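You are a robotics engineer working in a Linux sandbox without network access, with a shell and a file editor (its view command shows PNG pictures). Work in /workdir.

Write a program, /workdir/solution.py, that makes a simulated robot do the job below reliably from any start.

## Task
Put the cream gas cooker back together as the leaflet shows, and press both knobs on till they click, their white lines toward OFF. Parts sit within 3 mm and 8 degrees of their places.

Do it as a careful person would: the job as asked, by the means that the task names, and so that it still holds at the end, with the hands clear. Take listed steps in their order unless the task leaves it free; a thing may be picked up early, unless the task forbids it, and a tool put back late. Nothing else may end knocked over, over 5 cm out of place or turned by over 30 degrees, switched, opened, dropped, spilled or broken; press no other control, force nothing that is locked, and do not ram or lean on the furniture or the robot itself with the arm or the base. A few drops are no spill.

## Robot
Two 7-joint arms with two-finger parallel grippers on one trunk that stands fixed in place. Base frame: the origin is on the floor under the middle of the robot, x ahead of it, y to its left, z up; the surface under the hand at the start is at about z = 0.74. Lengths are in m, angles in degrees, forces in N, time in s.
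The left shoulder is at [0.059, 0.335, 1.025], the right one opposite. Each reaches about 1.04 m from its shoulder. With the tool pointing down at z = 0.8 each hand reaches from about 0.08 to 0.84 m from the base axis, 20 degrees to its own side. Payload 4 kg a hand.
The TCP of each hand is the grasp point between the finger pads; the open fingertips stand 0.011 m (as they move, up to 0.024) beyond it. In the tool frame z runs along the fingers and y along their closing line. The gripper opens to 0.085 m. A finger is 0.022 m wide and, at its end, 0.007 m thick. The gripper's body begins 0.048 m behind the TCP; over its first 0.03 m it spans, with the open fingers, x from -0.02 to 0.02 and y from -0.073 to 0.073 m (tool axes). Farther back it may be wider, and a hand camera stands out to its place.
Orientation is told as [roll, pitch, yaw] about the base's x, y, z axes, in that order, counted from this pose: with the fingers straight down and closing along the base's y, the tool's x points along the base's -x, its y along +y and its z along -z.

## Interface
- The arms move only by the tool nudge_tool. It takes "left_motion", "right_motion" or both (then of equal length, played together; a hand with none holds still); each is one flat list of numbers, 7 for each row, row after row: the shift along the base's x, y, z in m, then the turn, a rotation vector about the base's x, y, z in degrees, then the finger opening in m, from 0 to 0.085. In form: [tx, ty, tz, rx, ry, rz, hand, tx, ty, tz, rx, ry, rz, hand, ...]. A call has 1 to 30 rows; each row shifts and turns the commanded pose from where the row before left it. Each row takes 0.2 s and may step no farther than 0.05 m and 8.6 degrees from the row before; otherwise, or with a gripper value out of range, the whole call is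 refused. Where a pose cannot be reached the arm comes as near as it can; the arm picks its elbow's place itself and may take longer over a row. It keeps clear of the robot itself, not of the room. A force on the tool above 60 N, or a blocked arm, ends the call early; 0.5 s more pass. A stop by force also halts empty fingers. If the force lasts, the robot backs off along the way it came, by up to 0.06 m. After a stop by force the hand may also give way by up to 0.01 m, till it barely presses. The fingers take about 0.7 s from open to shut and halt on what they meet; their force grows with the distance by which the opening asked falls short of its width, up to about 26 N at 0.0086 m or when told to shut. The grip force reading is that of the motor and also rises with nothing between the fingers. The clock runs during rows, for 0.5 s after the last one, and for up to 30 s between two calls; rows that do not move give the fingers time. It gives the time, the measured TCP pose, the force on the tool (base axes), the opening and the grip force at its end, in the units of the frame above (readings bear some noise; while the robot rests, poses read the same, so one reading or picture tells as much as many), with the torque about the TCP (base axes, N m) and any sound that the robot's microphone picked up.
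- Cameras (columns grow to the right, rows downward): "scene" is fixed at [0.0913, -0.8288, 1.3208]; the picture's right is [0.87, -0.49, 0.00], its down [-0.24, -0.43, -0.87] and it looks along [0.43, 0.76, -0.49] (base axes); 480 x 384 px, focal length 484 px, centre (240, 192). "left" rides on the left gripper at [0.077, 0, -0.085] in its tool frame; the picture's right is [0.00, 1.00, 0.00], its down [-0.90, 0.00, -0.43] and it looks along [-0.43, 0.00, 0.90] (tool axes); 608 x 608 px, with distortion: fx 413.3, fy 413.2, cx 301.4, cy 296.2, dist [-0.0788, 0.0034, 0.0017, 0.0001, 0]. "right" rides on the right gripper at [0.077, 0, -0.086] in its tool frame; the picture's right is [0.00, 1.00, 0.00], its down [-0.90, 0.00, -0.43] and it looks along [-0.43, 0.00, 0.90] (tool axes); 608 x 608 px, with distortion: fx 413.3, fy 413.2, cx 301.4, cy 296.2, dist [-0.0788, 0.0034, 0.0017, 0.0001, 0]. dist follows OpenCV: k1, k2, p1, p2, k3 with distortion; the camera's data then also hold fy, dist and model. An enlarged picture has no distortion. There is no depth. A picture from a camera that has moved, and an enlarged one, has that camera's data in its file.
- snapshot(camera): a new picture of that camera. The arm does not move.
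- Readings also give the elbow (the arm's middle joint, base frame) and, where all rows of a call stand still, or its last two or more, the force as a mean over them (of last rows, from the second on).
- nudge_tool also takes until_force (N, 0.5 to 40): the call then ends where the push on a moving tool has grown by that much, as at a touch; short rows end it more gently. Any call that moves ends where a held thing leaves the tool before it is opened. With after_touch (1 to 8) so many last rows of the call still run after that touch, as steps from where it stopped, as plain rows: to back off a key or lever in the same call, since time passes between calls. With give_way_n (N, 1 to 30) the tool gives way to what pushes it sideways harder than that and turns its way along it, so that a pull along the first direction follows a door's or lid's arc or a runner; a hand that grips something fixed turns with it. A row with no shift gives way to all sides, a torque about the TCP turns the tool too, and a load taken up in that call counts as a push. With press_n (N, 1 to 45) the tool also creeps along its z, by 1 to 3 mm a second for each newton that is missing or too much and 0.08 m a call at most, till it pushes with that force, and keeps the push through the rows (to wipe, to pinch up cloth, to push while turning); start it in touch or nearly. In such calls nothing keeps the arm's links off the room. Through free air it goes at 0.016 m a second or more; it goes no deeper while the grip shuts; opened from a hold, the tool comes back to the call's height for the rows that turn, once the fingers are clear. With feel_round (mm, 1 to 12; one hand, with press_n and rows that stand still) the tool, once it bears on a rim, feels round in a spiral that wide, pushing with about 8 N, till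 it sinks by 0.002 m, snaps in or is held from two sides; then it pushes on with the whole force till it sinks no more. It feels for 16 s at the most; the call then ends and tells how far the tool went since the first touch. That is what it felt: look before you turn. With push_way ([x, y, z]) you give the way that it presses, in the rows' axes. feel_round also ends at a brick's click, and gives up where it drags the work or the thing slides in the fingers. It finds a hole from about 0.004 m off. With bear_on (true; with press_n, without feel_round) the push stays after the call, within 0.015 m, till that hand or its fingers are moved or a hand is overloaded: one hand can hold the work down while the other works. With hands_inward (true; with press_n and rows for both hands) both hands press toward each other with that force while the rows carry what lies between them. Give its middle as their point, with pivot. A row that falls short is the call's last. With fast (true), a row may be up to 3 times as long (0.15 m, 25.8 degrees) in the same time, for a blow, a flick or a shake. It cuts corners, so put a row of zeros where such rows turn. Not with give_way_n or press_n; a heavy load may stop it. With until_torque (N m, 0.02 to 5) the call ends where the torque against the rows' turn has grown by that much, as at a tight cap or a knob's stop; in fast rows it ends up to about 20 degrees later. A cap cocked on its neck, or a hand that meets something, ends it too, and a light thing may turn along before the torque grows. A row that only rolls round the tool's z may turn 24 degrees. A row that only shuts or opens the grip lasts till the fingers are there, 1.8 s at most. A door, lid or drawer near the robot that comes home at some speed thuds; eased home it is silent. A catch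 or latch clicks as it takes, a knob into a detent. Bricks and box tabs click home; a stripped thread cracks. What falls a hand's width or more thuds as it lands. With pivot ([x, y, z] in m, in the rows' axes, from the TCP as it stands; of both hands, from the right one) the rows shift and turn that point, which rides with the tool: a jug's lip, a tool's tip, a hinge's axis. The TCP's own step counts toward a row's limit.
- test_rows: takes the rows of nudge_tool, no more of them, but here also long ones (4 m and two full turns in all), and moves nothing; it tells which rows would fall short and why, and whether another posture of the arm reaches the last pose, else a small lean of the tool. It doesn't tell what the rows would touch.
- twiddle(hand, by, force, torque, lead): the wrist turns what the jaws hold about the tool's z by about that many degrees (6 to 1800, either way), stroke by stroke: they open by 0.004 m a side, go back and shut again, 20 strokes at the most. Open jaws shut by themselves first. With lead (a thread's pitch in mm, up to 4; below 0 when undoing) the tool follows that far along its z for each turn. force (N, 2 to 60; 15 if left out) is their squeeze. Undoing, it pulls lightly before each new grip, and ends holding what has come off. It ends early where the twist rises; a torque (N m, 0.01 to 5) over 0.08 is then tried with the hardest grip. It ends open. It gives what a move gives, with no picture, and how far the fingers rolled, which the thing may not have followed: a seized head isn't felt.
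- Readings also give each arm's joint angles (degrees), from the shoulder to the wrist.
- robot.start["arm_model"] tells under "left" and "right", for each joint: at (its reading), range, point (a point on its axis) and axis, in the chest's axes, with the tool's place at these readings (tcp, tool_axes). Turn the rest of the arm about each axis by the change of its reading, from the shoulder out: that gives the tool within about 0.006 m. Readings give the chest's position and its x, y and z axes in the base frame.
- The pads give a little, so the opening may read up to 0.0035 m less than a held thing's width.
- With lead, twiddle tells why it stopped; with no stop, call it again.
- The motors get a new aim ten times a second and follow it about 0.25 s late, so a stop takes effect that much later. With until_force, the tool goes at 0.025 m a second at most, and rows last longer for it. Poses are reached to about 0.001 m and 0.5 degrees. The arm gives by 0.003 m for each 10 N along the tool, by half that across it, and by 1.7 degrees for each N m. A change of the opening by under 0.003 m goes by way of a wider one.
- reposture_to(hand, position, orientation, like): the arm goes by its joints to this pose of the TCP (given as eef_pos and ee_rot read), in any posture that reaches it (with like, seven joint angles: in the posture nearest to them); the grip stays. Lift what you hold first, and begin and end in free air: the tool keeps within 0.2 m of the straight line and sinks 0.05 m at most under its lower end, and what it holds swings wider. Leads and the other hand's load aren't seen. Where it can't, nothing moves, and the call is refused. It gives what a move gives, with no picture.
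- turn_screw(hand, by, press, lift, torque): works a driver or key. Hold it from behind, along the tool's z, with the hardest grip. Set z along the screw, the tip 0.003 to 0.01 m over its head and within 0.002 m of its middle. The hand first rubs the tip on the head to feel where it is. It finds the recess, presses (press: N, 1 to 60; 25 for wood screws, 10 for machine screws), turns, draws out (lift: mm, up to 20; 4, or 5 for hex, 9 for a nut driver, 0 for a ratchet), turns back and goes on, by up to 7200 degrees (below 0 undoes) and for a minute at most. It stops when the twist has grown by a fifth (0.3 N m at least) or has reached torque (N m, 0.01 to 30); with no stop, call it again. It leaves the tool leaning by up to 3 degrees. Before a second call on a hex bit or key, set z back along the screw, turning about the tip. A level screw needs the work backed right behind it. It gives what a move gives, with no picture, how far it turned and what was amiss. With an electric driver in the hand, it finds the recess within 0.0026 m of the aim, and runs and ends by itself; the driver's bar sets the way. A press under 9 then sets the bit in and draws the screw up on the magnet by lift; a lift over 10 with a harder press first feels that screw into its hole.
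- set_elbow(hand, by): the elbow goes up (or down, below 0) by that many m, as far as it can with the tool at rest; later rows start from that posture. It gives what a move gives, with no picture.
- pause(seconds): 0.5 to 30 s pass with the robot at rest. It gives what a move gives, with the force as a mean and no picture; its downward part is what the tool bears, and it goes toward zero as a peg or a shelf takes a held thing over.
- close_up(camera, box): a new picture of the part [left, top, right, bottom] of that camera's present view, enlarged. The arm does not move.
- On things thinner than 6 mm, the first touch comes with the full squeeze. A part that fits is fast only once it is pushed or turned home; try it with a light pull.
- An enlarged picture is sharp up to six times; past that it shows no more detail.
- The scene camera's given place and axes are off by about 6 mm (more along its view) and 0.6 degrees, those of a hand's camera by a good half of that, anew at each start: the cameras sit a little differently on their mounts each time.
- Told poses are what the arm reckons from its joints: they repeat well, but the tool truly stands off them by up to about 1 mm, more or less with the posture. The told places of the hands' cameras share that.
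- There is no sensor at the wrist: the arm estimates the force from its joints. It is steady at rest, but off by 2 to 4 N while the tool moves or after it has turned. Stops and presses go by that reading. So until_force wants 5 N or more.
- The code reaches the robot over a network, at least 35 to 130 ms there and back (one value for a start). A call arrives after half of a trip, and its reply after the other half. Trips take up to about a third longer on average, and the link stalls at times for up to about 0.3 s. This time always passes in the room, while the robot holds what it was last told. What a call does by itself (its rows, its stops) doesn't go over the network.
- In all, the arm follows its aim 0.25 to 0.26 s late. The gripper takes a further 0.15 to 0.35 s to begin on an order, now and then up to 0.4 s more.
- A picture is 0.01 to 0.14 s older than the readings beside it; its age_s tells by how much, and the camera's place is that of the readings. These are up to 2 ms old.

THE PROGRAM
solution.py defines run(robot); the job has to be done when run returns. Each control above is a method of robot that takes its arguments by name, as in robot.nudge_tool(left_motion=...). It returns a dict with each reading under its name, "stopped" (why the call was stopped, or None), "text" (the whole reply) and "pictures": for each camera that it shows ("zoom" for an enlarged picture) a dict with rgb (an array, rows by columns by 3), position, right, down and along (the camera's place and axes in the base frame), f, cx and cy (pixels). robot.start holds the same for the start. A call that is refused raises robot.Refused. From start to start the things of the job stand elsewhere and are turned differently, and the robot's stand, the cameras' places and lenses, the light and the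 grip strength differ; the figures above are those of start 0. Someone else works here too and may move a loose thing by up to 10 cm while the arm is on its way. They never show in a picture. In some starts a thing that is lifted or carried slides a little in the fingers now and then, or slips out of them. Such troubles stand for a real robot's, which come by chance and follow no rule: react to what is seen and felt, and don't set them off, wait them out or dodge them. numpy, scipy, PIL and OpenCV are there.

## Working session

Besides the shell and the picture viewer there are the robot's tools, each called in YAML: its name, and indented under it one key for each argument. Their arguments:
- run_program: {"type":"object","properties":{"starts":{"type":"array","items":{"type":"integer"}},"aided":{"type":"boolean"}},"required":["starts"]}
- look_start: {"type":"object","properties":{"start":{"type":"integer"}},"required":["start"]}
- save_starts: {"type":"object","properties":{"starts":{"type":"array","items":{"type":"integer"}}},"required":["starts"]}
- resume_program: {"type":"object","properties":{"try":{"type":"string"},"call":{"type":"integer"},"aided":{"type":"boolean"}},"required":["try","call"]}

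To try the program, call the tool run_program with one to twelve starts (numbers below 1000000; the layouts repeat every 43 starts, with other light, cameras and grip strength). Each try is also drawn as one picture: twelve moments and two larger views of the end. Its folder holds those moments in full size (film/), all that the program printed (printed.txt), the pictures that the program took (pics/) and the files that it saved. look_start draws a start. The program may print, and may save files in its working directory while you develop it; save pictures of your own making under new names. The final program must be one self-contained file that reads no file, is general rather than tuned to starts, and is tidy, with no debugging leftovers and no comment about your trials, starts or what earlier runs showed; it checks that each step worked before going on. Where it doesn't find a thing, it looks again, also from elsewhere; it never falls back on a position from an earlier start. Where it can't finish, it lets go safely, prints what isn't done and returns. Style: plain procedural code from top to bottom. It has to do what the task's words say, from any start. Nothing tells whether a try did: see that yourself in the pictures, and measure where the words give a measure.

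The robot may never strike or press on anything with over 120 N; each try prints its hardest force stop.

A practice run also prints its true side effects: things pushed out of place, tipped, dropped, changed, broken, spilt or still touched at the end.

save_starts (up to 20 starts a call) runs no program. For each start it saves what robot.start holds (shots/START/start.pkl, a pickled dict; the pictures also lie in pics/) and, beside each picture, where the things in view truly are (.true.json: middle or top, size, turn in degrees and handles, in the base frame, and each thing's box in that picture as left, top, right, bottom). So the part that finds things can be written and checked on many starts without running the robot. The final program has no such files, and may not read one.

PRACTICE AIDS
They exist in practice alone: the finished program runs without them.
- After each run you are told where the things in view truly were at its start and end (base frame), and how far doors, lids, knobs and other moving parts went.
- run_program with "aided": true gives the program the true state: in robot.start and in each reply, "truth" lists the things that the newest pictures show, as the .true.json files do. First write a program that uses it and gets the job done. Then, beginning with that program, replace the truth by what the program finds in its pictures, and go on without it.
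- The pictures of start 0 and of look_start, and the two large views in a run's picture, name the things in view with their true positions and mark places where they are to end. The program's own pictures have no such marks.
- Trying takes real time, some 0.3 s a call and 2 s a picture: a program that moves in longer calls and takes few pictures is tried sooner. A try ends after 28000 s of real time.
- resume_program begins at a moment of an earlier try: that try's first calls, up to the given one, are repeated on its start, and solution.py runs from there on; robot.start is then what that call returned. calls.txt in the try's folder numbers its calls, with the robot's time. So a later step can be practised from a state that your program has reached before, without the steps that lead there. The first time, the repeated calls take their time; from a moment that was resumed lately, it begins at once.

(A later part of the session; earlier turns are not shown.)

```bash
cd /workdir/dev; wc sol.py; sed -n 1,420p sol.py
```

```text
 1077  7326 55282 sol.py
"""Reassemble the gas cooker: drip rings, crowns, caps, pan supports, knobs.

Poses are 4 x 4 matrices. A thing's frame lies at the middle of its foot, the cooker's on its top
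between the burners. A hand's frame lies at the TCP, with z toward the wrist, y along the closing
line and the camera on the -x side. Shapes are written in mm, all else in m and degrees.
"""
import itertools
import re
from types import SimpleNamespace

import cv2
import numpy as np
from scipy.optimize import least_squares
from scipy.spatial.transform import Rotation

MM = 0.001
TABLE = 0.74
HOB = TABLE + 0.055
CARRY = HOB + 0.072
SIDE = {"left": 1, "right": -1}
CAMERA = np.array([-0.077, 0, 0.085])
SHOULDER = np.array([0.06, 0.335, 1.025])
UPPER_ARM, FOREARM, HAND = 0.4207, 0.3144, 0.3095
TOO_MUCH = 10


# ---------------------------------------------------------------- poses

def pose(x=0.0, y=0.0, z=0.0, roll=0.0, pitch=0.0, yaw=0.0):
    T = np.eye(4)
    T[:3, :3] = Rotation.from_euler("xyz", [roll, pitch, yaw], degrees=True).as_matrix()
    T[:3, 3] = x, y, z
    return T


def numbers(T):
    """The inverse of pose(): x, y, z, roll, pitch, yaw."""
    angles = np.arctan2([T[2, 1], -T[2, 0], T[1, 0]], [T[2, 2], np.hypot(*T[:2, 0]), T[0, 0]])
    return np.r_[T[:3, 3], np.degrees(angles)]


def offset(change):
    """The pose made of a shift and a rotation vector in radians."""
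    T = np.eye(4)
    T[:3, :3] = Rotation.from_rotvec(change[3:6]).as_matrix()
    T[:3, 3] = change[:3]
    return T


def raised(T, height):
    T = T.copy()
    T[..., 2, 3] += height
    return T


def transform(T, points):
    return np.asarray(points) @ T[:3, :3].T + T[:3, 3]


def relative(frame, T):
    return np.linalg.solve(frame, T)


def tilt(T):
    return np.degrees(np.arccos(np.clip(T[2, 2], -1, 1)))


def apart(A, B):
    return np.linalg.norm(A[:2, 3] - B[:2, 3])


def unit(v):
    return v / np.maximum(np.linalg.norm(v, axis=-1, keepdims=True), 1e-12)


def wrap(angle, period=360):
    return (angle + period / 2) % period - period / 2


# ---------------------------------------------------------------- shapes
# An edge sample is four vectors: point, tangent, and the normals of the two faces that meet there.

def circle(radius, z, count=36):
    a = np.arange(count) * 2 * np.pi / count
    return np.c_[radius * np.cos(a), radius * np.sin(a), np.full(count, z)]


def grid(xs, ys, zs):
    return np.array(list(itertools.product(xs, ys, zs)), float)


def turned_edges(profile, x=0, y=0):
    """Edge samples of a round body; its (r, z) profile runs outward, then up, then inward."""
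    profile = np.array(profile, float)
    count = int(np.clip(3 * profile[:, 0].max(), 20, 72))
    runs = np.diff(profile, axis=0)
    normals = [circle(dz, -dr, count) for dr, dz in unit(runs)]
    tangent = np.cross([0, 0, 1], circle(1, 0, count))
    facet = tangent * np.tan(np.pi / count)
    samples = [np.stack([circle(r, z, count), tangent, a, b], 1)
               for (r, z), a, b in zip(profile[1:], normals, normals[1:])]
    for start, run, normal in zip(profile, runs, normals):
        steps = int(abs(run[1]) / 3)
        for k in range(steps):
            points = circle(*(start + run * (k + 0.5) / steps), count)
            samples.append(np.stack([points, circle(*unit(run), count), normal - facet, normal + facet], 1))
    samples = np.concatenate(samples)
    samples[:, 0] += x, y, 0
    return samples


def box_edges(box, rounding, spacing):
    low, high = np.array(box[0::2]) + 0.25 * rounding, np.array(box[1::2]) - 0.25 * rounding
    axes, samples = np.eye(3), []
    for (i, j, k), a, b in itertools.product([(0, 1, 2), (1, 2, 0), (2, 0, 1)], (-1, 1), (-1, 1)):
        steps = int((high[i] - low[i]) / spacing)
        for step in range(steps):
            share = axes[i] * (step + 0.5) / steps + axes[j] * (a > 0) + axes[k] * (b > 0)
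            samples.append([low + share * (high - low), axes[i], a * axes[j], b * axes[k]])
    return np.array(samples).reshape(-1, 4, 3)


def shape(colour, edges, inside, outside, boxes=(), tubes=(), creases=False, yaws=(0,), **sizes):
    """Boxes are (x0, x1, y0, y1, z0, z1), tubes (x, y, r0, r1, z0, z1). The points inside show
    the colour from above and those outside do not; creases tells whether inner edges show.
    A part is gripped across its width, with the fingertips down at the height tips."""
    edges = np.concatenate(edges)
    edges[:, 0] *= MM
    return dict(colour=colour, edges=edges, inside=np.vstack(inside) * MM, outside=np.vstack(outside) * MM,
                boxes=np.array(boxes) * MM, tubes=np.array(tubes) * MM, creases=creases, yaws=yaws,
                **{name: size * MM for name, size in sizes.items()})


def ring_shape():
    profile = [(20.7, 0), (55.5, 0), (58, 17.5), (55, 17.5), (52.3, 2), (20.7, 2), (20.7, 0)]
    return shape("sharp", [turned_edges(profile)], [circle(21, 2), circle(56, 18, 60)],
                 [circle(11, 2), circle(31, 2), circle(66, 18)], tubes=[(0, 0, 20.7, 55, 0, 2), (0, 0, 55, 56, 0, 17.5)],
                 creases=True, radius=58, height=18, width=6, tips=4.4)


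def crown_shape(radius, bore):
    profile = [(bore, 0), (radius, 0), (radius, 20), (bore, 20), (bore, 1.5), (bore + 1.5, 0)]
    return shape("brass", [turned_edges(profile)], [circle(radius - 5, 20)], [circle(radius + 9, 20)],
                 tubes=[(0, 0, bore, radius, 0, 20)], creases=True,
                 radius=radius, height=20, width=2 * radius, tips=4)


def cap_shape(radius, spigot):
    profile = [(0, 0), (spigot - 1.5, 0), (spigot, 1.5), (spigot, 7), (radius, 7), (radius, 13.8),
               (radius - 0.6, 14.8), (radius - 2, 15.4), (0, 16)]
    return shape("dark", [turned_edges(profile)], [circle(radius - 5, 16), circle(8, 16)], [circle(radius + 8, 16)],
                 tubes=[(0, 0, -1, spigot - 1, 0, 7), (0, 0, -radius, radius, 7, 14.8)],
                 radius=radius, height=16, width=2 * radius, tips=4.5)


def knob_shape(with_line):
    profile = [(0, 0), (16, 0), (15.9, 12), (15.2, 20.3), (14.7, 21.3), (13.2, 22), (0, 22)]
    line = box_edges((-14, -1.5, -1.3, 1.3, 21.9, 22), 0, 0.5)
    edges = [turned_edges(profile), line[(line[:, 0, 2] == 22) & with_line]]
    return shape("green", edges, [circle(10, 22), circle(5, 22)], [circle(25, 22)], creases=with_line,
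                 tubes=[(0, 0, -16, 16, 0, 12), (0, 0, -15, 15, 0, 21.5)], radius=16, height=22, width=32, tips=4)


def support_shape():
    bars = []
    for x0, x1, y0, y1, z0, z1 in [(65, 71, -71, 71, 22, 32), (65, 71, -3, 3, 31, 43), (23, 71, -3, 3, 42, 51)]:
        bars += [(x0, x1, y0, y1, z0, z1), (-x1, -x0, y0, y1, z0, z1),
                 (y0, y1, x0, x1, z0, z1), (y0, y1, -x1, -x0, z0, z1)]
    feet = list(itertools.product((-68, 68), repeat=2))
    edges = [box_edges(bar, 0.8, 6) for bar in bars]
    edges += [turned_edges([(0, 0), (2.5, 0), (3.8, 2), (3.8, 22)], x, y) for x, y in feet]
    quarters = [pose(yaw=yaw) for yaw in (0, 90, 180, 270)]
    inside = np.vstack([grid([68], range(-66, 67, 6), [29]), grid(range(27, 70, 4), [0], [48])])
    outside = np.vstack([grid([56, 80], [-48, -36, -24, 24, 36, 48], [29]), grid([25, 35, 45], [-12, 12], [48])])
    return shape("dark", edges, [transform(T, inside) for T in quarters], [transform(T, outside) for T in quarters],
                 boxes=bars, tubes=[(x, y, -4, 4, 1, 22) for x, y in feet], yaws=range(-45, 45, 6),
                 radius=100, height=51, width=6, tips=38)


def cooker_shape():
    body = (-150, 85, -170, 170, -50, -1.8)
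    edges, tubes = [box_edges(body, 2, 15)], []
    for y, stub in ((83, 15), (-83, 11)):
        edges.append(turned_edges([(20, 2), (20, 4.5), (18.5, 6), (stub, 6), (stub, 16), (stub - 2, 18),
                                   (stub - 4, 18), (stub - 4, 17)], 0, y))
        edges.append(turned_edges([(9, 1), (9, 3), (3, 3), (3, 13), (2, 14), (0, 14)], -113, y))
        tubes += [(0, y, -20, 19, 0, 5.5), (0, y, -stub, stub - 0.5, 0, 17), (-113, y, -3, 3, 0, 13.5)]
        for dx, dy in itertools.product((-68, 68), repeat=2):
            edges.append(turned_edges([(10, 0), (9, 0), (9, 6), (6.8, 6), (6, 4.2)], dx, y + dy))
            tubes.append((dx, y + dy, 6.8, 9, 0, 6))
    inside = [grid(range(-140, 80, 12), [-160, 160], [0]), grid([-140, 76], range(-160, 161, 12), [0])]
    outside = [grid(range(-140, 80, 12), [-182, 182], [0]), grid([-161, 97], range(-160, 161, 12), [0])]
    return shape("pale", edges, inside, outside, [body], tubes, creases=True, yaws=range(-24, 25, 4), radius=230)


def leaflet_shape():
    """The card leans back from its lower edge, whose middle is the origin."""
    inside = [grid([z / 2], np.linspace(-200, 200, 21), [z]) for z in (10, 50, 90)]
    outside = [grid([z / 2], [-240, -230, -220, 220, 230, 240], [z]) for z in (10, 50, 90)]
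    outside.append(grid([-10], range(-200, 201, 10), [0]))
    return shape("pale", [np.zeros((0, 4, 3))], inside, outside, yaws=range(-21, 22, 3), radius=330,
                 boxes=[(z / 2 - 5, 195, -215, 215, 0, z + 10) for z in range(0, 270, 20)])


SHAPES = {"drip ring": ring_shape(), "large crown": crown_shape(28, 15.6), "small crown": crown_shape(22, 11.6),
          "large cap": cap_shape(30, 15), "small cap": cap_shape(24, 11), "pan support": support_shape(),
          "knob": knob_shape(False), "knob and line": knob_shape(True), "cooker": cooker_shape(), "leaflet": leaflet_shape()}

# The leaflet's steps in order: each part with its seat in the cooker's frame.
STEPS = [(kind, pose(x * MM, y * MM, z * MM)) for kind, x, y, z in [
    ("drip ring", 0, -83, 0), ("drip ring", 0, 83, 0), ("small crown", 0, -83, 6), ("large crown", 0, 83, 6),
    ("small cap", 0, -83, 19), ("large cap", 0, 83, 19), ("pan support", 0, 83, 0), ("pan support", 0, -83, 0),
    ("knob", -113, -83, 3), ("knob", -113, 83, 3)]]


def distance(kind, T, points):
    """Signed distance of points from a thing that stands at T."""
    x, y, z = np.moveaxis((points - T[:3, 3]) @ T[:3, :3], -1, 0).astype(np.float32)
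    gaps = [[np.maximum(x0 - x, x - x1), np.maximum(y0 - y, y - y1), np.maximum(z0 - z, z - z1)]
            for x0, x1, y0, y1, z0, z1 in SHAPES[kind]["boxes"].tolist()]
    for cx, cy, r0, r1, z0, z1 in SHAPES[kind]["tubes"].tolist():
        r = np.hypot(x - cx, y - cy)
        gaps.append([r0 - r, r - r1, np.maximum(z0 - z, z - z1)])
    gaps = np.array(gaps)
    return (np.linalg.norm(np.maximum(gaps, 0), axis=1) + np.minimum(gaps.max(1), 0)).min(0)


def fingertip(opening):
    """How far the fingertips stand beyond the TCP; they swing on links."""
    return np.sqrt(0.05715 ** 2 - (opening / 2 - 0.0055) ** 2) - 0.0326


def hand_blocks(opening):
    """The hand as blocks, each given by its lower and its upper rectangle (x0, x1, y0, y1, z)."""
    y, z = opening / 2 / MM, -fingertip(opening) / MM
    finger = np.array([[(-11, 11, y, y + 7.5, z), (-11, 11, y, y + 7.5, z + 38)],
                       [(-8, 8, y + 7, y + 14, z + 5), (-8, 8, y + 7, y + 15, z + 38)],
                       [(-14, 14, y, y + 18, z + 36), (-14, 14, y, y + 31, z + 46)],
                       [(-19, 19, y, y + 14, z + 41), (-19, 19, 6, 22, 80)],
                       [(-14, 14, y + 10, y + 33, z + 46), (-14, 14, 38, 64 + y / 4, 72 + y * 0.6)]])
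    body = [[(-20, 20, -26, 26, 48), (-20, 20, -45, 45, 85)],
            [(-38, 58, -40, 40, 85), (-45, 58, -45, 45, 135)],
            [(-80, 46, -46, 46, 135), (-46, 46, -46, 46, 310)],
            [(-98, -62, -16, 16, 82), (-102, -62, -16, 16, 125)]]
    return np.concatenate([finger, finger * (1, 1, -1, -1, 1), body]) * MM


def block_points(block, counts=(2, 2, 2)):
    return np.vstack([grid(np.linspace(x0, x1, counts[0]), np.linspace(y0, y1, counts[1]), [z])
                      for x0, x1, y0, y1, z in np.linspace(*block, counts[2])])


# ---------------------------------------------------------------- pictures

def project(view, points):
    x, y, depth = np.moveaxis((points - view["pose"][:3, 3]) @ view["pose"][:3, :3], -1, 0)
    depth = np.maximum(depth, np.hypot(x, y) / 1.6 + 1e-9)
    x, y = x / depth, y / depth
    k1, k2, p1, p2, k3 = view["dist"]
    r2 = x * x + y * y
    gain = 1 + r2 * (k1 + r2 * (k2 + r2 * k3))
    bent = [x * gain + 2 * p1 * x * y + p2 * (r2 + 2 * x * x), y * gain + 2 * p2 * x * y + p1 * (r2 + 2 * y * y)]
    return np.stack(bent, -1) * view["focal"] + view["centre"]


def sample(image, pixels):
    found = cv2.remap(image, np.float32(pixels).reshape(len(pixels), -1, 2), None, cv2.INTER_LINEAR)
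    return found.reshape(pixels.shape[:-1] + image.shape[2:])


def make_view(picture, mount, hand_pose, opening):
    """A picture with its camera, its colour measures and a mask of what the hand leaves free."""
    told = pose(*picture["position"])
    told[:3, :3] = Rotation.from_matrix(np.transpose([picture[k] for k in ("right", "down", "along")])).as_matrix()
    rgb = cv2.GaussianBlur(np.float32(picture["rgb"]), (0, 0), 0.8)
    r, g, b = np.moveaxis(np.log(rgb + 6), -1, 0)
    light, yellow = (r + g + b) / 3, (r + g) / 2 - b
    sharp = 10 * cv2.GaussianBlur(np.minimum(np.hypot(*np.gradient(light)), 0.12), (0, 0), 1.5)
    view = dict(told=told, pose=told @ mount, hand=hand_pose, dist=picture.get("dist", np.zeros(5)),
                focal=np.array([picture["f"], picture.get("fy", picture["f"])]),
                centre=np.array([picture["cx"], picture["cy"]]) - 0.5,
                rgb=rgb, dark=-light, brass=yellow + 0.4 * light, green=2.5 * (g - r), sharp=sharp,
                pale=0.6 * light - 3 * (r - g) - 0.7 * yellow)
    free = np.ones(light.shape, np.uint8)
    for block in hand_blocks(opening)[:11]:
        corners = project(view, transform(hand_pose, block_points(block)))
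        cv2.fillConvexPoly(free, cv2.convexHull(np.int32(corners)), 0)
    view["free"] = np.float32(cv2.erode(free, np.ones((11, 11)), borderValue=0))
    return view


def edges_in_view(view, kind, T, hiders):
    """A thing's edge samples that a view shows: points, tangents, outward ways, whether they are
    its outline, and their share of those that a free view would show."""
    edges = SHAPES[kind]["edges"]
    eye = relative(T, view["pose"])[:3, 3]
    sight = unit(eye - edges[:, 0])
    facing = np.einsum("nij,nj->ni", edges[:, 2:], sight)
    rim = facing.prod(1) < 0
    crease = (facing.min(1) > 0.15) & (np.einsum("ni,ni->n", edges[:, 2], edges[:, 3]) < 0.75)
    keep = rim | (crease & SHAPES[kind]["creases"])
    edges, sight, rim = edges[keep], sight[keep], rim[keep]
    outward = unit(edges[:, 2] + edges[:, 3])
    rays = sight[:, None] * np.r_[1:12:1.5, 12:90:3][:, None] * MM
    long_rays = sight[:, None] * np.r_[4:140:4, 140:320:30][:, None] * MM
    starts = (edges[:, 0] + outward * 0.8 * MM)[:, None]
    outline = rim & (distance(kind, np.eye(4), starts - rays).min(1) > 0)
    keep = (distance(kind, np.eye(4), starts + rays).min(1) > 0) & (outline | SHAPES[kind]["creases"])
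    total = keep.sum()
    keep &= sample(view["free"], project(view, transform(T, edges[:, 0]))) > 0.99
    for other, place in hiders:
        if apart(T, place) < SHAPES[kind]["radius"] + SHAPES[other]["radius"] + 0.06:
            keep[keep] = distance(other, place, transform(T, (starts + long_rays)[keep])).min(1) > 1.2 * MM
    return edges[keep, 0], edges[keep, 1], outward[keep], outline[keep], keep.sum() / max(total, 1)


def match_edges(view, kind, T, samples, reach, frame):
    """Look across each sample, up to reach pixels, for an edge in the picture. Gives the offsets,
    whether there is one, and how the offsets change as the thing shifts and turns in a frame."""
    points, tangents, outward, outline, _ = samples
    pixels = project(view, transform(T, points))
    slopes = (project(view, transform(T, points[:, None] + np.eye(3) * 1e-4)) - pixels[:, None]) / 1e-4
    across = unit(np.einsum("ni,nij->nj", tangents, slopes))[:, ::-1] * (1, -1)
    across *= np.where(np.einsum("ni,nij,nj->n", outward, slopes, across) < 0, -1, 1)[:, None]
    steps = np.arange(-reach - 2.5, reach + 2.6, 0.5)
    lines = pixels[:, None] + steps[:, None] * across[:, None]
    rgb, colour = sample(view["rgb"], lines), sample(view[SHAPES[kind]["colour"]], lines)
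    contrast = np.linalg.norm(rgb[:, 6:-2] - rgb[:, 2:-6], axis=2)
    before, peak, after = contrast[:, :-2], contrast[:, 1:-1], contrast[:, 2:]
    drop = colour[:, 1:-9] - colour[:, 9:-1]
    strength = peak / (rgb[:, 5:-5].mean(2) + 25)
    if SHAPES[kind]["colour"] in ("dark", "brass", "green"):
        strength = np.where(outline[:, None], drop / 2, strength)
    merit = np.sqrt(np.maximum(strength, 0)) * (strength > 0.07) * (peak >= before) * (peak > after)
    merit = merit * np.exp(-(steps[5:-5] / reach) ** 2) * (sample(view["free"], lines)[:, 5:-5] > 0)
    best = np.arange(len(points)), merit.argmax(1)
    bend = np.minimum(before[best] + after[best] - 2 * peak[best], -1e-6)
    offsets = steps[5:-5][best[1]] + np.clip(0.25 * (before[best] - after[best]) / bend, -0.25, 0.25)
    inner = relative(frame, T)
    by_shift = np.einsum("nij,nj->ni", slopes, across) @ inner[:3, :3].T
    return offsets, merit[best] > 0, np.c_[by_shift, np.cross(transform(inner, points), by_shift)]


# How far a fit may stray from its guess: x, y, z in m, then turns about them in radians.
FLAT = np.array([0.02, 0.02, 1e-5, 1e-5, 1e-5, 0.2])
NEAR = np.array([0.002, 0.002, 0.001, 0.005, 0.005, 0.01])
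FREE = np.array([0.01, 0.01, 0.005, 0.1, 0.1, 0.1])
IN_HAND = np.array([0.005, 0.002, 0.005, 0.03, 0.1, 0.05])


def fit(views, kind, guess, freedom, hiders=(), reach=12, frame=None):
    """Draw a thing's edges onto those in the views, moving it in a frame (an upright one, if none is
    given). Gives its pose, the share of the edges in view that match, and the largest share of the
    thing that a view shows."""
    frame = pose(*guess[:3, 3]) if frame is None else frame
    change, T, match, shown = np.zeros(6), guess, 0.0, 0.0
    for step, span in enumerate(np.maximum(np.round(np.geomspace(reach, 1.2, 10)), 2)):
        if step % 4 == 0:
            samples = [edges_in_view(view, kind, T, hiders) for view in views]
            shown = max(s[4] for s in samples)
        found = [match_edges(view, kind, T, s, span, frame @ offset(change))
                 for view, s in zip(views, samples) if len(s[0]) > 12]
        if not found:
            return guess, 0.0, 0.0
        offsets, valid, slopes = (np.concatenate(column) for column in zip(*found))
        match = np.mean(valid & (abs(offsets) < 1))
        if step == 5 and valid.mean() < 0.4:
            break
        update = np.zeros(6)
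        for scale in (span / 2, span / 4, span / 5):
            weighted = slopes.T * valid / (1 + ((offsets - slopes @ update) / scale) ** 2) ** 2 / (2 * scale) ** 2
            update = np.linalg.solve(weighted @ slopes + np.diag(freedom ** -2.0),
                                     weighted @ offsets - change / freedom ** 2)
        change += update
        T = frame @ offset(change) @ relative(frame, guess)
    return T, match, shown


def candidates(views, form, level, count, beyond=0.0):
    """The likeliest poses of a shape that stands at a height, going by its colour from above."""
    cell = 0.003
    xs, ys = np.arange(0.12, 1.1, cell), np.arange(-0.69, 0.69, cell)
    marks = np.vstack([form["inside"], form["outside"]])
    weights = np.r_[[1 / len(form["inside"])] * len(form["inside"]), [-1 / len(form["outside"])] * len(form["outside"])]
    half = int(np.hypot(*marks[:, :2].T).max() / cell) + 1
    scores = np.zeros((len(form["yaws"]), len(xs), len(ys)))
    for z in np.unique(marks[:, 2]):
        plane = np.stack(np.meshgrid(xs, ys, [level + z], indexing="ij"), -1)[:, :, 0]
        total, cover = 0, 0
        for view in views:
            pixels, colour = project(view, plane), view[form["colour"]]
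            colour = np.clip(colour - np.median(colour[view["free"] > 0]), -0.8, 1.2)
            total, cover = total + sample(colour * view["free"], pixels), cover + sample(view["free"], pixels)
        for score, yaw in zip(scores, form["yaws"]):
            kernel, here = np.zeros((2 * half + 1,) * 2, np.float32), marks[:, 2] == z
            cells = np.round(transform(pose(yaw=yaw), marks[here])[:, :2] / cell).astype(int) + half
            np.add.at(kernel, tuple(cells.T), weights[here])
            score += cv2.filter2D(total / np.maximum(cover, 1), -1, kernel, borderType=cv2.BORDER_CONSTANT)
    scores[:, xs < beyond] = 0
    found = []
    while len(found) < count and scores.max() > 0.12:
        k, i, j = np.unravel_index(scores.argmax(), scores.shape)
        found.append(pose(xs[i], ys[j], level, yaw=form["yaws"][k]))
        scores[:, max(i - 7, 0):i + 8, max(j - 7, 0):j + 8] = 0
    return found


def turn_to_line(view, T):
    """A knob's pose turned so that its white line points along -x, or None if no line shows."""
    spokes = np.stack([circle(radius, 22, 120) for radius in (5, 7, 9, 11)]) * MM
    red = np.log(6 + sample(view["rgb"], project(view, transform(T, spokes)))[..., 0]).mean(0)
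    white = red - np.maximum(np.roll(red, 9), np.roll(red, -9))
    if white.max() < 0.25 or unit(relative(T, view["pose"])[:3, 3])[2] < 0.3:
        return None
    near = white.argmax() + np.arange(-8, 9)
    weights = np.maximum(white[near % 120] - white.max() / 2, 0)
    return T @ pose(yaw=3 * np.average(near, weights=weights) + 180)


def best_fit(views, kind, guesses, freedom, hiders=(), reach=12, frame=None, enough=0.8):
```

```bash
cd /workdir/dev; sed -n 420,800p sol.py
```

```text
def best_fit(views, kind, guesses, freedom, hiders=(), reach=12, frame=None, enough=0.8):
    """The first fit that matches well enough, else the best. A knob's takes in its line; with its
    top in view and no line, it counts for little."""
    fits = []
    for guess in guesses:
        T, match, shown = fit(views, kind, guess, freedom, hiders, reach, frame)
        if kind == "knob" and match > 0.4:
            facing = [unit(relative(T, view["pose"])[:3, 3])[2] for view in views]
            turned = turn_to_line(views[np.argmax(facing)], T)
            if turned is not None:
                T, match, shown = fit(views, "knob and line", turned, np.r_[freedom[:5], 0.2], hiders, 5, frame)
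            elif max(facing) > 0.5:
                match /= 2
        fits.append((T, match, shown))
        if match > enough:
            break
    return max(fits, key=lambda found: found[1])


# ---------------------------------------------------------------- reach and clearance

def mirrored(hand, poses):
    """The right arm is the mirror image of the left one, with the same joint readings."""
    mirror = np.diag([1, SIDE[hand], 1, 1])
    return mirror @ poses @ mirror


def postures(hand, poses):
    """Joint angles that reach hand poses with the elbow straight up, out of the way of walls."""
    poses = mirrored(hand, poses)
    x, y, z = (poses[:, :3, 3] + HAND * poses[:, :3, 2] - SHOULDER).T
    elbow = np.arccos(np.clip((x * x + y * y + z * z - UPPER_ARM ** 2 - FOREARM ** 2) / (2 * UPPER_ARM * FOREARM), -1, 1))
    lean = np.arctan2(np.hypot(x, y), z) - np.arctan2(FOREARM * np.sin(elbow), UPPER_ARM + FOREARM * np.cos(elbow))
    heading = np.arctan2(y, x)
    forearm = Rotation.from_euler("ZY", np.c_[heading, lean + elbow])
    wrist = (forearm.inv() * Rotation.from_matrix(poses[:, :3, :3] * (1, -1, -1))).as_euler("ZYZ")
    return np.degrees(np.c_[-heading, lean, np.zeros(len(poses)), elbow, wrist])


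def hand_poses(hand, joints):
    upper = Rotation.from_euler("ZYZ", joints[:, :3] * (-1, 1, 1), degrees=True)
    forearm = upper * Rotation.from_euler("Y", joints[:, 3:4], degrees=True)
    wrist = forearm * Rotation.from_euler("ZYZ", joints[:, 4:], degrees=True)
    poses = np.tile(np.eye(4), (len(joints), 1, 1))
    poses[:, :3, :3] = wrist.as_matrix() * (1, -1, -1)
    poses[:, :3, 3] = SHOULDER + upper.apply([0, 0, UPPER_ARM]) + forearm.apply([0, 0, FOREARM]) + wrist.apply([0, 0, HAND])
    return mirrored(hand, poses)


def slack(joints):
    """About how many degrees the arm has to spare in each posture."""
    _, _, _, elbow, twist, bend, roll = joints.T
    return np.min([0.7 * (elbow - 16), 142 - elbow, 130 - abs(twist), 114 - bend, bend - 10, 170 - abs(roll)], 0)


def hand_points(opening):
    return np.vstack([block_points(block, (3, 3, 4)) for block in hand_blocks(opening)])


def clearance(things, poses, points):
    """For each hand pose, how near its points come to the things and the table, up to 0.03 m."""
    points = np.einsum("nij,kj->nki", poses[:, :3, :3], points) + poses[:, None, :3, 3]
    gaps = np.minimum(5 * (points[..., 2] - TABLE), 0.03)
    for kind, T in things:
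        near = (abs(points - T[:3, 3]) < SHAPES[kind]["radius"] + 0.04).all(-1)
        gaps[near] = np.minimum(gaps[near], distance(kind, T, points[near]))
    return gaps.min(1)


def overhang(world, hand, poses, points):
    """For each hand pose, how far hand or elbow stand out to the side of the table, where a wall may be."""
    across = SIDE[hand] * relative(world.cooker, poses)[:, 1]
    heading, lean = np.radians(postures(hand, poses)[:, :2].T)
    elbow = SHOULDER[1] - UPPER_ARM * np.sin(heading) * np.sin(lean) - max(SIDE[hand] * world.cooker[1, 3], 0)
    return np.maximum(np.maximum((across[:, :3] @ points.T + across[:, 3:]).max(1), elbow + 0.095) - 0.485, 0)


def strain(world, hand, poses, points, things, least=0.002):
    """A cost for each hand pose; TOO_MUCH or more where it is out of reach or too near to something."""
    spare, gap = slack(postures(hand, poses)), np.zeros(len(poses))
    gap[spare > 0] = clearance(things, poses[spare > 0], points)
    return (np.maximum(1 - spare / 15, 0) ** 2 + 3 * np.maximum(1 - gap / 0.013, 0) ** 2
            + (overhang(world, hand, poses, points) / 0.012) ** 2 + TOO_MUCH * (gap < least))


def obstacles(world, but=None):
    return [thing for thing in [("cooker", world.cooker)] + world.fixed + world.loose if thing is not but]


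# ---------------------------------------------------------------- moving

def note(world, reply):
    world.readings.update(reply)
    world.heard += re.findall(r"snap|click|pop", " ".join(re.findall(r"heard: (.*)", reply["text"])))
    for line in reply["text"].split("\n"):  #DBG
        if re.search("heard|reach|stopped|back", line) and "as much as was asked" not in line: log(world, "  |", line[:200], *([mm(tool(world, world.busy))] if "left the" in line else []))  #DBG


def tool(world, hand):
    return pose(*world.readings[hand + "_eef_pos"], *world.readings[hand + "_ee_rot"])


def width(world, hand):
    return world.readings[hand + "_gripper_width"]


def holding(world, hand):
    return world.opening[hand] == 0 and width(world, hand) > 0.0015


def arrived(world, hand, goal):
    miss = abs(numbers(relative(goal, tool(world, hand))))
    return not world.readings["stopped"] and miss[:3].max() < 0.008 and miss[3:].max() < 3


def straight(world, hand, goal, step=0.02, **options):
    """Take the hand along a straight line, so far in each row. Tells whether it got there."""
    start = tool(world, hand)
    shift = goal[:3, 3] - start[:3, 3]
    turn = Rotation.from_matrix(goal[:3, :3] @ start[:3, :3].T).as_rotvec(degrees=True)
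    count = int(np.clip(np.ceil(max(np.linalg.norm(shift) / step, np.linalg.norm(turn) / 5)), 2, 30))
    row = [*(shift / count).tolist(), *(turn / count).tolist(), world.opening[hand]]
    note(world, world.robot.nudge_tool(**{hand + "_motion": row * count}, **options))
    return arrived(world, hand, goal)


def set_grip(world, hand, opening):
    world.opening[hand] = opening
    note(world, world.robot.nudge_tool(**{hand + "_motion": [0, 0, 0, 0, 0, 0, opening] * 2}))


def rise(world, hand, points):
    """Lift the hand till its points are above all that stands on the table or the cooker."""
    here = tool(world, hand)
    height = CARRY - transform(here, points)[:, 2].min()
    if height > 0.005:
        straight(world, hand, raised(here, height))


def route(world, hand, goal, points):
    """Stops on a free way to the goal, for an arm that goes from each to the next by its joints."""
    start, end = np.array(world.readings[hand + "_joint angles"]), postures(hand, goal[None])[0]
    first, middle = tool(world, hand), hand_poses(hand, (start + end)[None] / 2)[0]
    ways = [[goal]]
    for back, up in [(0, 0.04), (0.1, 0.02), (0.2, 0.02), (0.1, 0.08)]:
        near, half, far = (pose(-min(back, max(T[0, 3] - 0.42, 0)), 0, up) @ T for T in (first, middle, goal))
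        inward = pose(0, -SIDE[hand] * 0.08)
        ways += [[half, goal], [near, far, goal], [inward @ half, goal], [inward @ near, inward @ far, goal]]

    def cost(stops):
        corners = np.vstack([start, postures(hand, np.array(stops))])
        joints = np.vstack([np.linspace(a, b, int(abs(b - a).max() / 8) + 8)[1:] for a, b in zip(corners, corners[1:])])
        poses = hand_poses(hand, joints)
        return (len(poses) / 30 + max(5 - slack(corners[1:]).min(), 0) + overhang(world, hand, poses, points).max() / 0.01
                + (1 - clearance(obstacles(world), poses, points).min() / 0.03) ** 2 * 4)

    return min(ways, key=cost)


def travel(world, hand, goal, opening, load=np.zeros((0, 3))):
    """Take the hand, with the points of its load, through free air. Tells whether it got there."""
    if world.busy not in (None, hand):
        park(world)
    world.busy = hand
    for _ in range(2):
        rise(world, hand, np.vstack([hand_points(width(world, hand)), load]))
        if opening != world.opening[hand]:
            set_grip(world, hand, opening)
        for stop in route(world, hand, goal, np.vstack([hand_points(width(world, hand)), load])):
            if len(load) and not holding(world, hand):
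                return False
            target = numbers(stop).tolist()
            try:
                note(world, world.robot.reposture_to(hand=hand, position=target[:3], orientation=target[3:],
                                                     like=postures(hand, stop[None])[0].tolist()))
            except world.robot.Refused:
                log(world, "!! refused", __import__("sys").exc_info()[1])  #DBG
                straight(world, hand, stop, 0.03)
            log(world, "  at", hand, mm(stop), "J", np.int32(world.readings[hand + "_joint angles"]), np.int32(world.readings[hand + "_joint angles"] - postures(hand, stop[None])[0]))  #DBG
            if not arrived(world, hand, stop):
                log(world, "  TRAVEL FAILED", hand, mm(stop), mm(tool(world, hand)))  #DBG
                break
        else:
            return True
    return False


def park(world):
    """Take the busy hand out of the way."""
    hand = world.busy
    travel(world, hand, pose(0.38, SIDE[hand] * 0.36, 1.02, yaw=SIDE[hand] * 90), world.opening[hand])
    world.busy = None


# ---------------------------------------------------------------- looking

def snapshot(world, hand):
    reply = world.robot.snapshot(camera=hand)
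    note(world, reply)
    world.npic = getattr(world, "npic", 0) + 1  #DBG
    log(world, "  pic", world.npic, hand, width(world, hand))  #DBG
    dump(world, hand)  #DBG
    return make_view(reply["pictures"][hand], world.mount[hand], tool(world, hand), width(world, hand))


def look_at(world, target, span, slant, yaw, hand=None):
    """A list with a view of a point from about that far, that slanted and with the hand about that
    far turned outward; it is empty if the hand can't get there."""
    hand = hand or ("left" if target[1] > world.cooker[1, 3] else "right")
    options = list(itertools.product((span, span - 0.06), range(0, 51, 10), range(0, 360, 15)))
    sight = np.array([np.sin(np.radians(12)), 0, -np.cos(np.radians(12))])
    poses = np.array([pose(*target, 0, 12 - s, SIDE[hand] * y) @ pose(*(-CAMERA - d * sight)) for d, s, y in options])
    cost = np.array([(span - d) / 0.1 + abs(s - slant) / 20 + abs(wrap(y - yaw)) / 45 for d, s, y in options])
    cost += strain(world, hand, poses, hand_points(0.085), obstacles(world), 0.025)
    cost[poses[:, 2, 3] < CARRY + 0.01] = TOO_MUCH
    if cost.min() < TOO_MUCH and travel(world, hand, poses[cost.argmin()], 0.085):
        return [snapshot(world, hand)]
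    return []


def fit_cooker(view, guess):
    guesses = [guess @ pose(*shift) for shift in np.vstack([np.zeros(3), np.eye(3), -np.eye(3)]) * 0.014]
    return best_fit([view], "cooker", guesses, FREE * (1, 1, 2, 0.2, 0.2, 1), reach=36, enough=0.65)


def find_cooker(world):
    """Find the cooker in the first pictures, or else in pictures from other places."""
    views = [make_view(world.robot.start["pictures"][hand], np.eye(4), tool(world, hand), 0.085) for hand in SIDE]
    for hand, x in [(None, None)] + list(itertools.product(SIDE, (0.4, 0.55))):
        if hand and travel(world, hand, pose(x, SIDE[hand] * 0.1, 1.08, yaw=SIDE[hand] * 20), 0.085):
            views = [snapshot(world, hand)]
        for guess in candidates(views, SHAPES["cooker"], HOB, 3):
            T, match, shown = max((fit_cooker(view, guess) for view in views), key=lambda found: found[1] * found[2])
            if match > 0.5 and shown > 0.4:
                world.cooker = pose(*T[:2, 3], HOB, yaw=numbers(T)[5])
                return True
    return False


def calibrate(world, hand, views):
    """Work out how the hand's camera sits, from views of the cooker. Tells whether they agree."""
    marks, seen = grid([-0.113, -0.068, 0, 0.068], [-0.15, -0.083, 0, 0.083, 0.15], [0.008]), []
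    for view in views:
        T, match, shown = fit_cooker(view, world.cooker)
        log(world, "  cooker", mm(T), round(match, 2), round(shown, 2))  #DBG
        pixels = project(view, transform(T, marks))
        free = sample(view["free"], pixels) > 0
        if match > 0.5 and shown > 0.5:
            seen.append((view, marks[free], pixels[free]))
    if len(seen) < 3:
        return False

    def misses(x):
        cooker = pose(x[6], x[7], HOB, yaw=x[8])
        rows = [project(dict(view, pose=view["told"] @ offset(x)), transform(cooker, points)) - pixels
                for view, points, pixels in seen]
        return np.r_[np.vstack(rows).ravel(), x[:3] / 0.004, x[3:6] / 0.006]

    result = least_squares(misses, np.r_[np.zeros(6), numbers(world.cooker)[[0, 1, 5]]], loss="soft_l1", x_scale="jac")
    log(world, "CAL", hand, np.round(result.x[:3] * 1000, 1), np.round(np.degrees(result.x[3:6]), 2), np.round(result.x[6:], 4), result.fun.std().round(2))  #DBG
    world.mount[hand] = offset(result.x)
    world.cooker = pose(*result.x[6:8], HOB, yaw=result.x[8])
    for view in views:
        view["pose"] = view["told"] @ world.mount[hand]
    return np.median(abs(result.fun)) < 1


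def study_cooker(world):
    """Look at the cooker from several sides with each hand, calibrate, and find the leaflet behind it."""
    all_views, places = [], []
    for hand, side in SIDE.items():
        views = []
        for x, y, span, slant, yaw in [(-0.03, 0, 0.27, 0, 170), (-0.03, 0.03, 0.32, 10, 90), (0.05, 0.05, 0.36, 40, 0),
                                       (-0.03, 0, 0.3, 20, 30), (-0.03, 0, 0.25, 10, 135), (-0.03, 0, 0.25, 10, 60)]:
            views += look_at(world, transform(world.cooker, (x, side * y, 0)), span, slant, yaw, hand)
            if len(views) >= 3 and calibrate(world, hand, views):
                break
        else:
            return False
        all_views += views
        places.append(numbers(world.cooker))
    world.cooker = pose(*np.mean(places, 0))
    world.fixed = [("leaflet", T) for T in candidates(all_views, SHAPES["leaflet"], TABLE, 1, world.cooker[0, 3] + 0.11)]
    log(world, "LEAFLET", [mm(relative(world.cooker, T @ pose(0.0965))) for _, T in world.fixed])  #DBG
    return True


def looks_like(view, kind, T):
    """Whether the colour at a pose is that of the part, and not that of another."""
    form = SHAPES[kind]
    inside, outside = (project(view, transform(T, form[side])) for side in ("inside", "outside"))
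    inside, outside = (pixels[sample(view["free"], pixels) > 0.5] for pixels in (inside, outside))
    if min(len(inside), len(outside)) < 8:
        return False
    contrast = {colour: np.median(sample(view[colour], inside)) - np.percentile(sample(view[colour], outside), 35)
                for colour in (form["colour"], "brass", "green")}
    return contrast.pop(form["colour"]) > 0.2 and (form["colour"] != "dark" or max(contrast.values()) < 0.7)


def locate(world, view, kind, guess):
    """Fit a loose part whose height and tilt are known. Gives its pose and how well it matches:
    0 if it is not there, None if the view can't tell."""
    hiders = [thing for thing in obstacles(world) if np.linalg.norm(thing[1][:3, 3] - guess[:3, 3]) > 0.015]
    guesses = [pose(shift, shift) @ guess for shift in (0, 0.003, -0.003)]
    T, match, shown = best_fit([view], kind, guesses, FLAT, hiders)
    if shown < (0.55 if SHAPES[kind]["radius"] > 0.05 else 0.75) or unit(view["pose"][:3, 3] - T[:3, 3])[2] < 0.7:
        return guess, None
    if match > 0.45: log(world, "    loc", kind, mm(T), round(match, 2), round(shown, 2), looks_like(view, kind, T))  #DBG
    return T, match * (match > 0.62 and (tilt(T) > 30 or looks_like(view, kind, T)))


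def take_stock(world, view):
    """Bring the list of loose parts up to date with what a view shows."""
    old = world.loose  #DBG
    found = [(kind, *locate(world, view, kind, T)) for kind, T in world.loose]
    found = [part for part in found if part[2] != 0]
    world.loose = [(kind, T) for kind, T, _ in found]
    for kind in dict(world.steps):
        for guess in candidates([view], SHAPES[kind], TABLE, 4):
            if all(apart(guess, T) > 0.015 for _, T, match in found if match and match > 0.8):
                T, match = locate(world, view, kind, guess)
                found += [(kind, T, match)] if match else []
    world.loose = []
    for kind, T, _ in sorted(found, key=lambda part: -(part[2] or 0)):
        if all(apart(T, other) > 0.02 for _, other in world.loose):
            world.loose.append((kind, T))
    for tag, A, B in (("  GONE", old, world.loose), ("  NEW", world.loose, old)):  #DBG
        for k, T in A:  #DBG
            if not any(k == k2 and apart(T, T2) < 0.004 for k2, T2 in B): log(world, tag, k, mm(T))  #DBG


def lying_ways(kind):
    """The poses in which a part may come to lie on a point of a surface."""
    if kind == "pan support":
        return [pose()]
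    radius, height = SHAPES[kind]["radius"], SHAPES[kind]["height"]
    on_side = [pose(z=radius, pitch=90, yaw=yaw) @ pose(z=-height / 2) for yaw in range(0, 360, 45)]
    return [pose(), pose(z=height, roll=180)] + ([] if kind == "drip ring" else on_side)


def middle_of(kind, T):
    return transform(T, (0, 0, SHAPES[kind]["height"] / 2))


def fit_any_way(world, views, kind, spots, reach):
    """The best fit of a part with its middle near one of the spots, whichever way up it lies."""
    fits = [best_fit(views, kind, [spot @ pose(*-middle_of(kind, way)) @ way], FREE * (1, 1, 1, 3, 3, 3),
                     obstacles(world), reach, spot) for spot in spots for way in lying_ways(kind)]
    return max(fits, key=lambda found: found[1] * min(found[2], 0.5))


def find_stray(world, view, kind):
    """Look in a view for a part that lies tipped over or on the cooker, and measure it from two sides."""
    form, eye = SHAPES[kind], view["pose"][:3, 3]
    if form["radius"] < 0.05:
        size = form["radius"] / MM
        form = dict(form, inside=np.vstack([circle(size * 0.3, 10), circle(size * 0.7, 10)]) * MM,
                    outside=circle(size + 12, 10) * MM)
    known = [project(view, middle_of(other, T)) for other, T in world.fixed + world.loose
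             if other.split()[-1] == kind.split()[-1]]
    spots = [raised(T, SHAPES[kind]["height"] / 2 + 0.004) for level in (TABLE, HOB, HOB + 0.035)
             for T in candidates([view], form, level, 3)]
    spots = [T for T in spots if all(np.linalg.norm(project(view, T[:3, 3]) - pixel) > 15 for pixel in known)
             and unit(eye - T[:3, 3])[2] > 0.7]
    if not spots:
        return
    T, match, shown = fit_any_way(world, [view], kind, spots, 14)
    log(world, "  stray?", kind, mm(T), round(match, 2), round(shown, 2), len(spots))  #DBG
    views = []
    for yaw in (45, 180):
        if match < 0.5 or shown < 0.35 or T[2, 3] < TABLE - 0.03:
            return
        views += look_at(world, middle_of(kind, T), 0.24 + SHAPES[kind]["radius"], 30, yaw)
        T, match, shown = fit_any_way(world, [view] + views, kind, [pose(*middle_of(kind, T), yaw=numbers(T)[5])], 20)
        log(world, "!! stray", kind, mm(T), round(tilt(T)), round(match, 2), round(shown, 2))  #DBG
    if match > 0.5:
        world.loose.append((kind, T))


def missing(world):
    needed, known = [kind for kind, _ in world.steps], [kind for kind, _ in world.loose]
```

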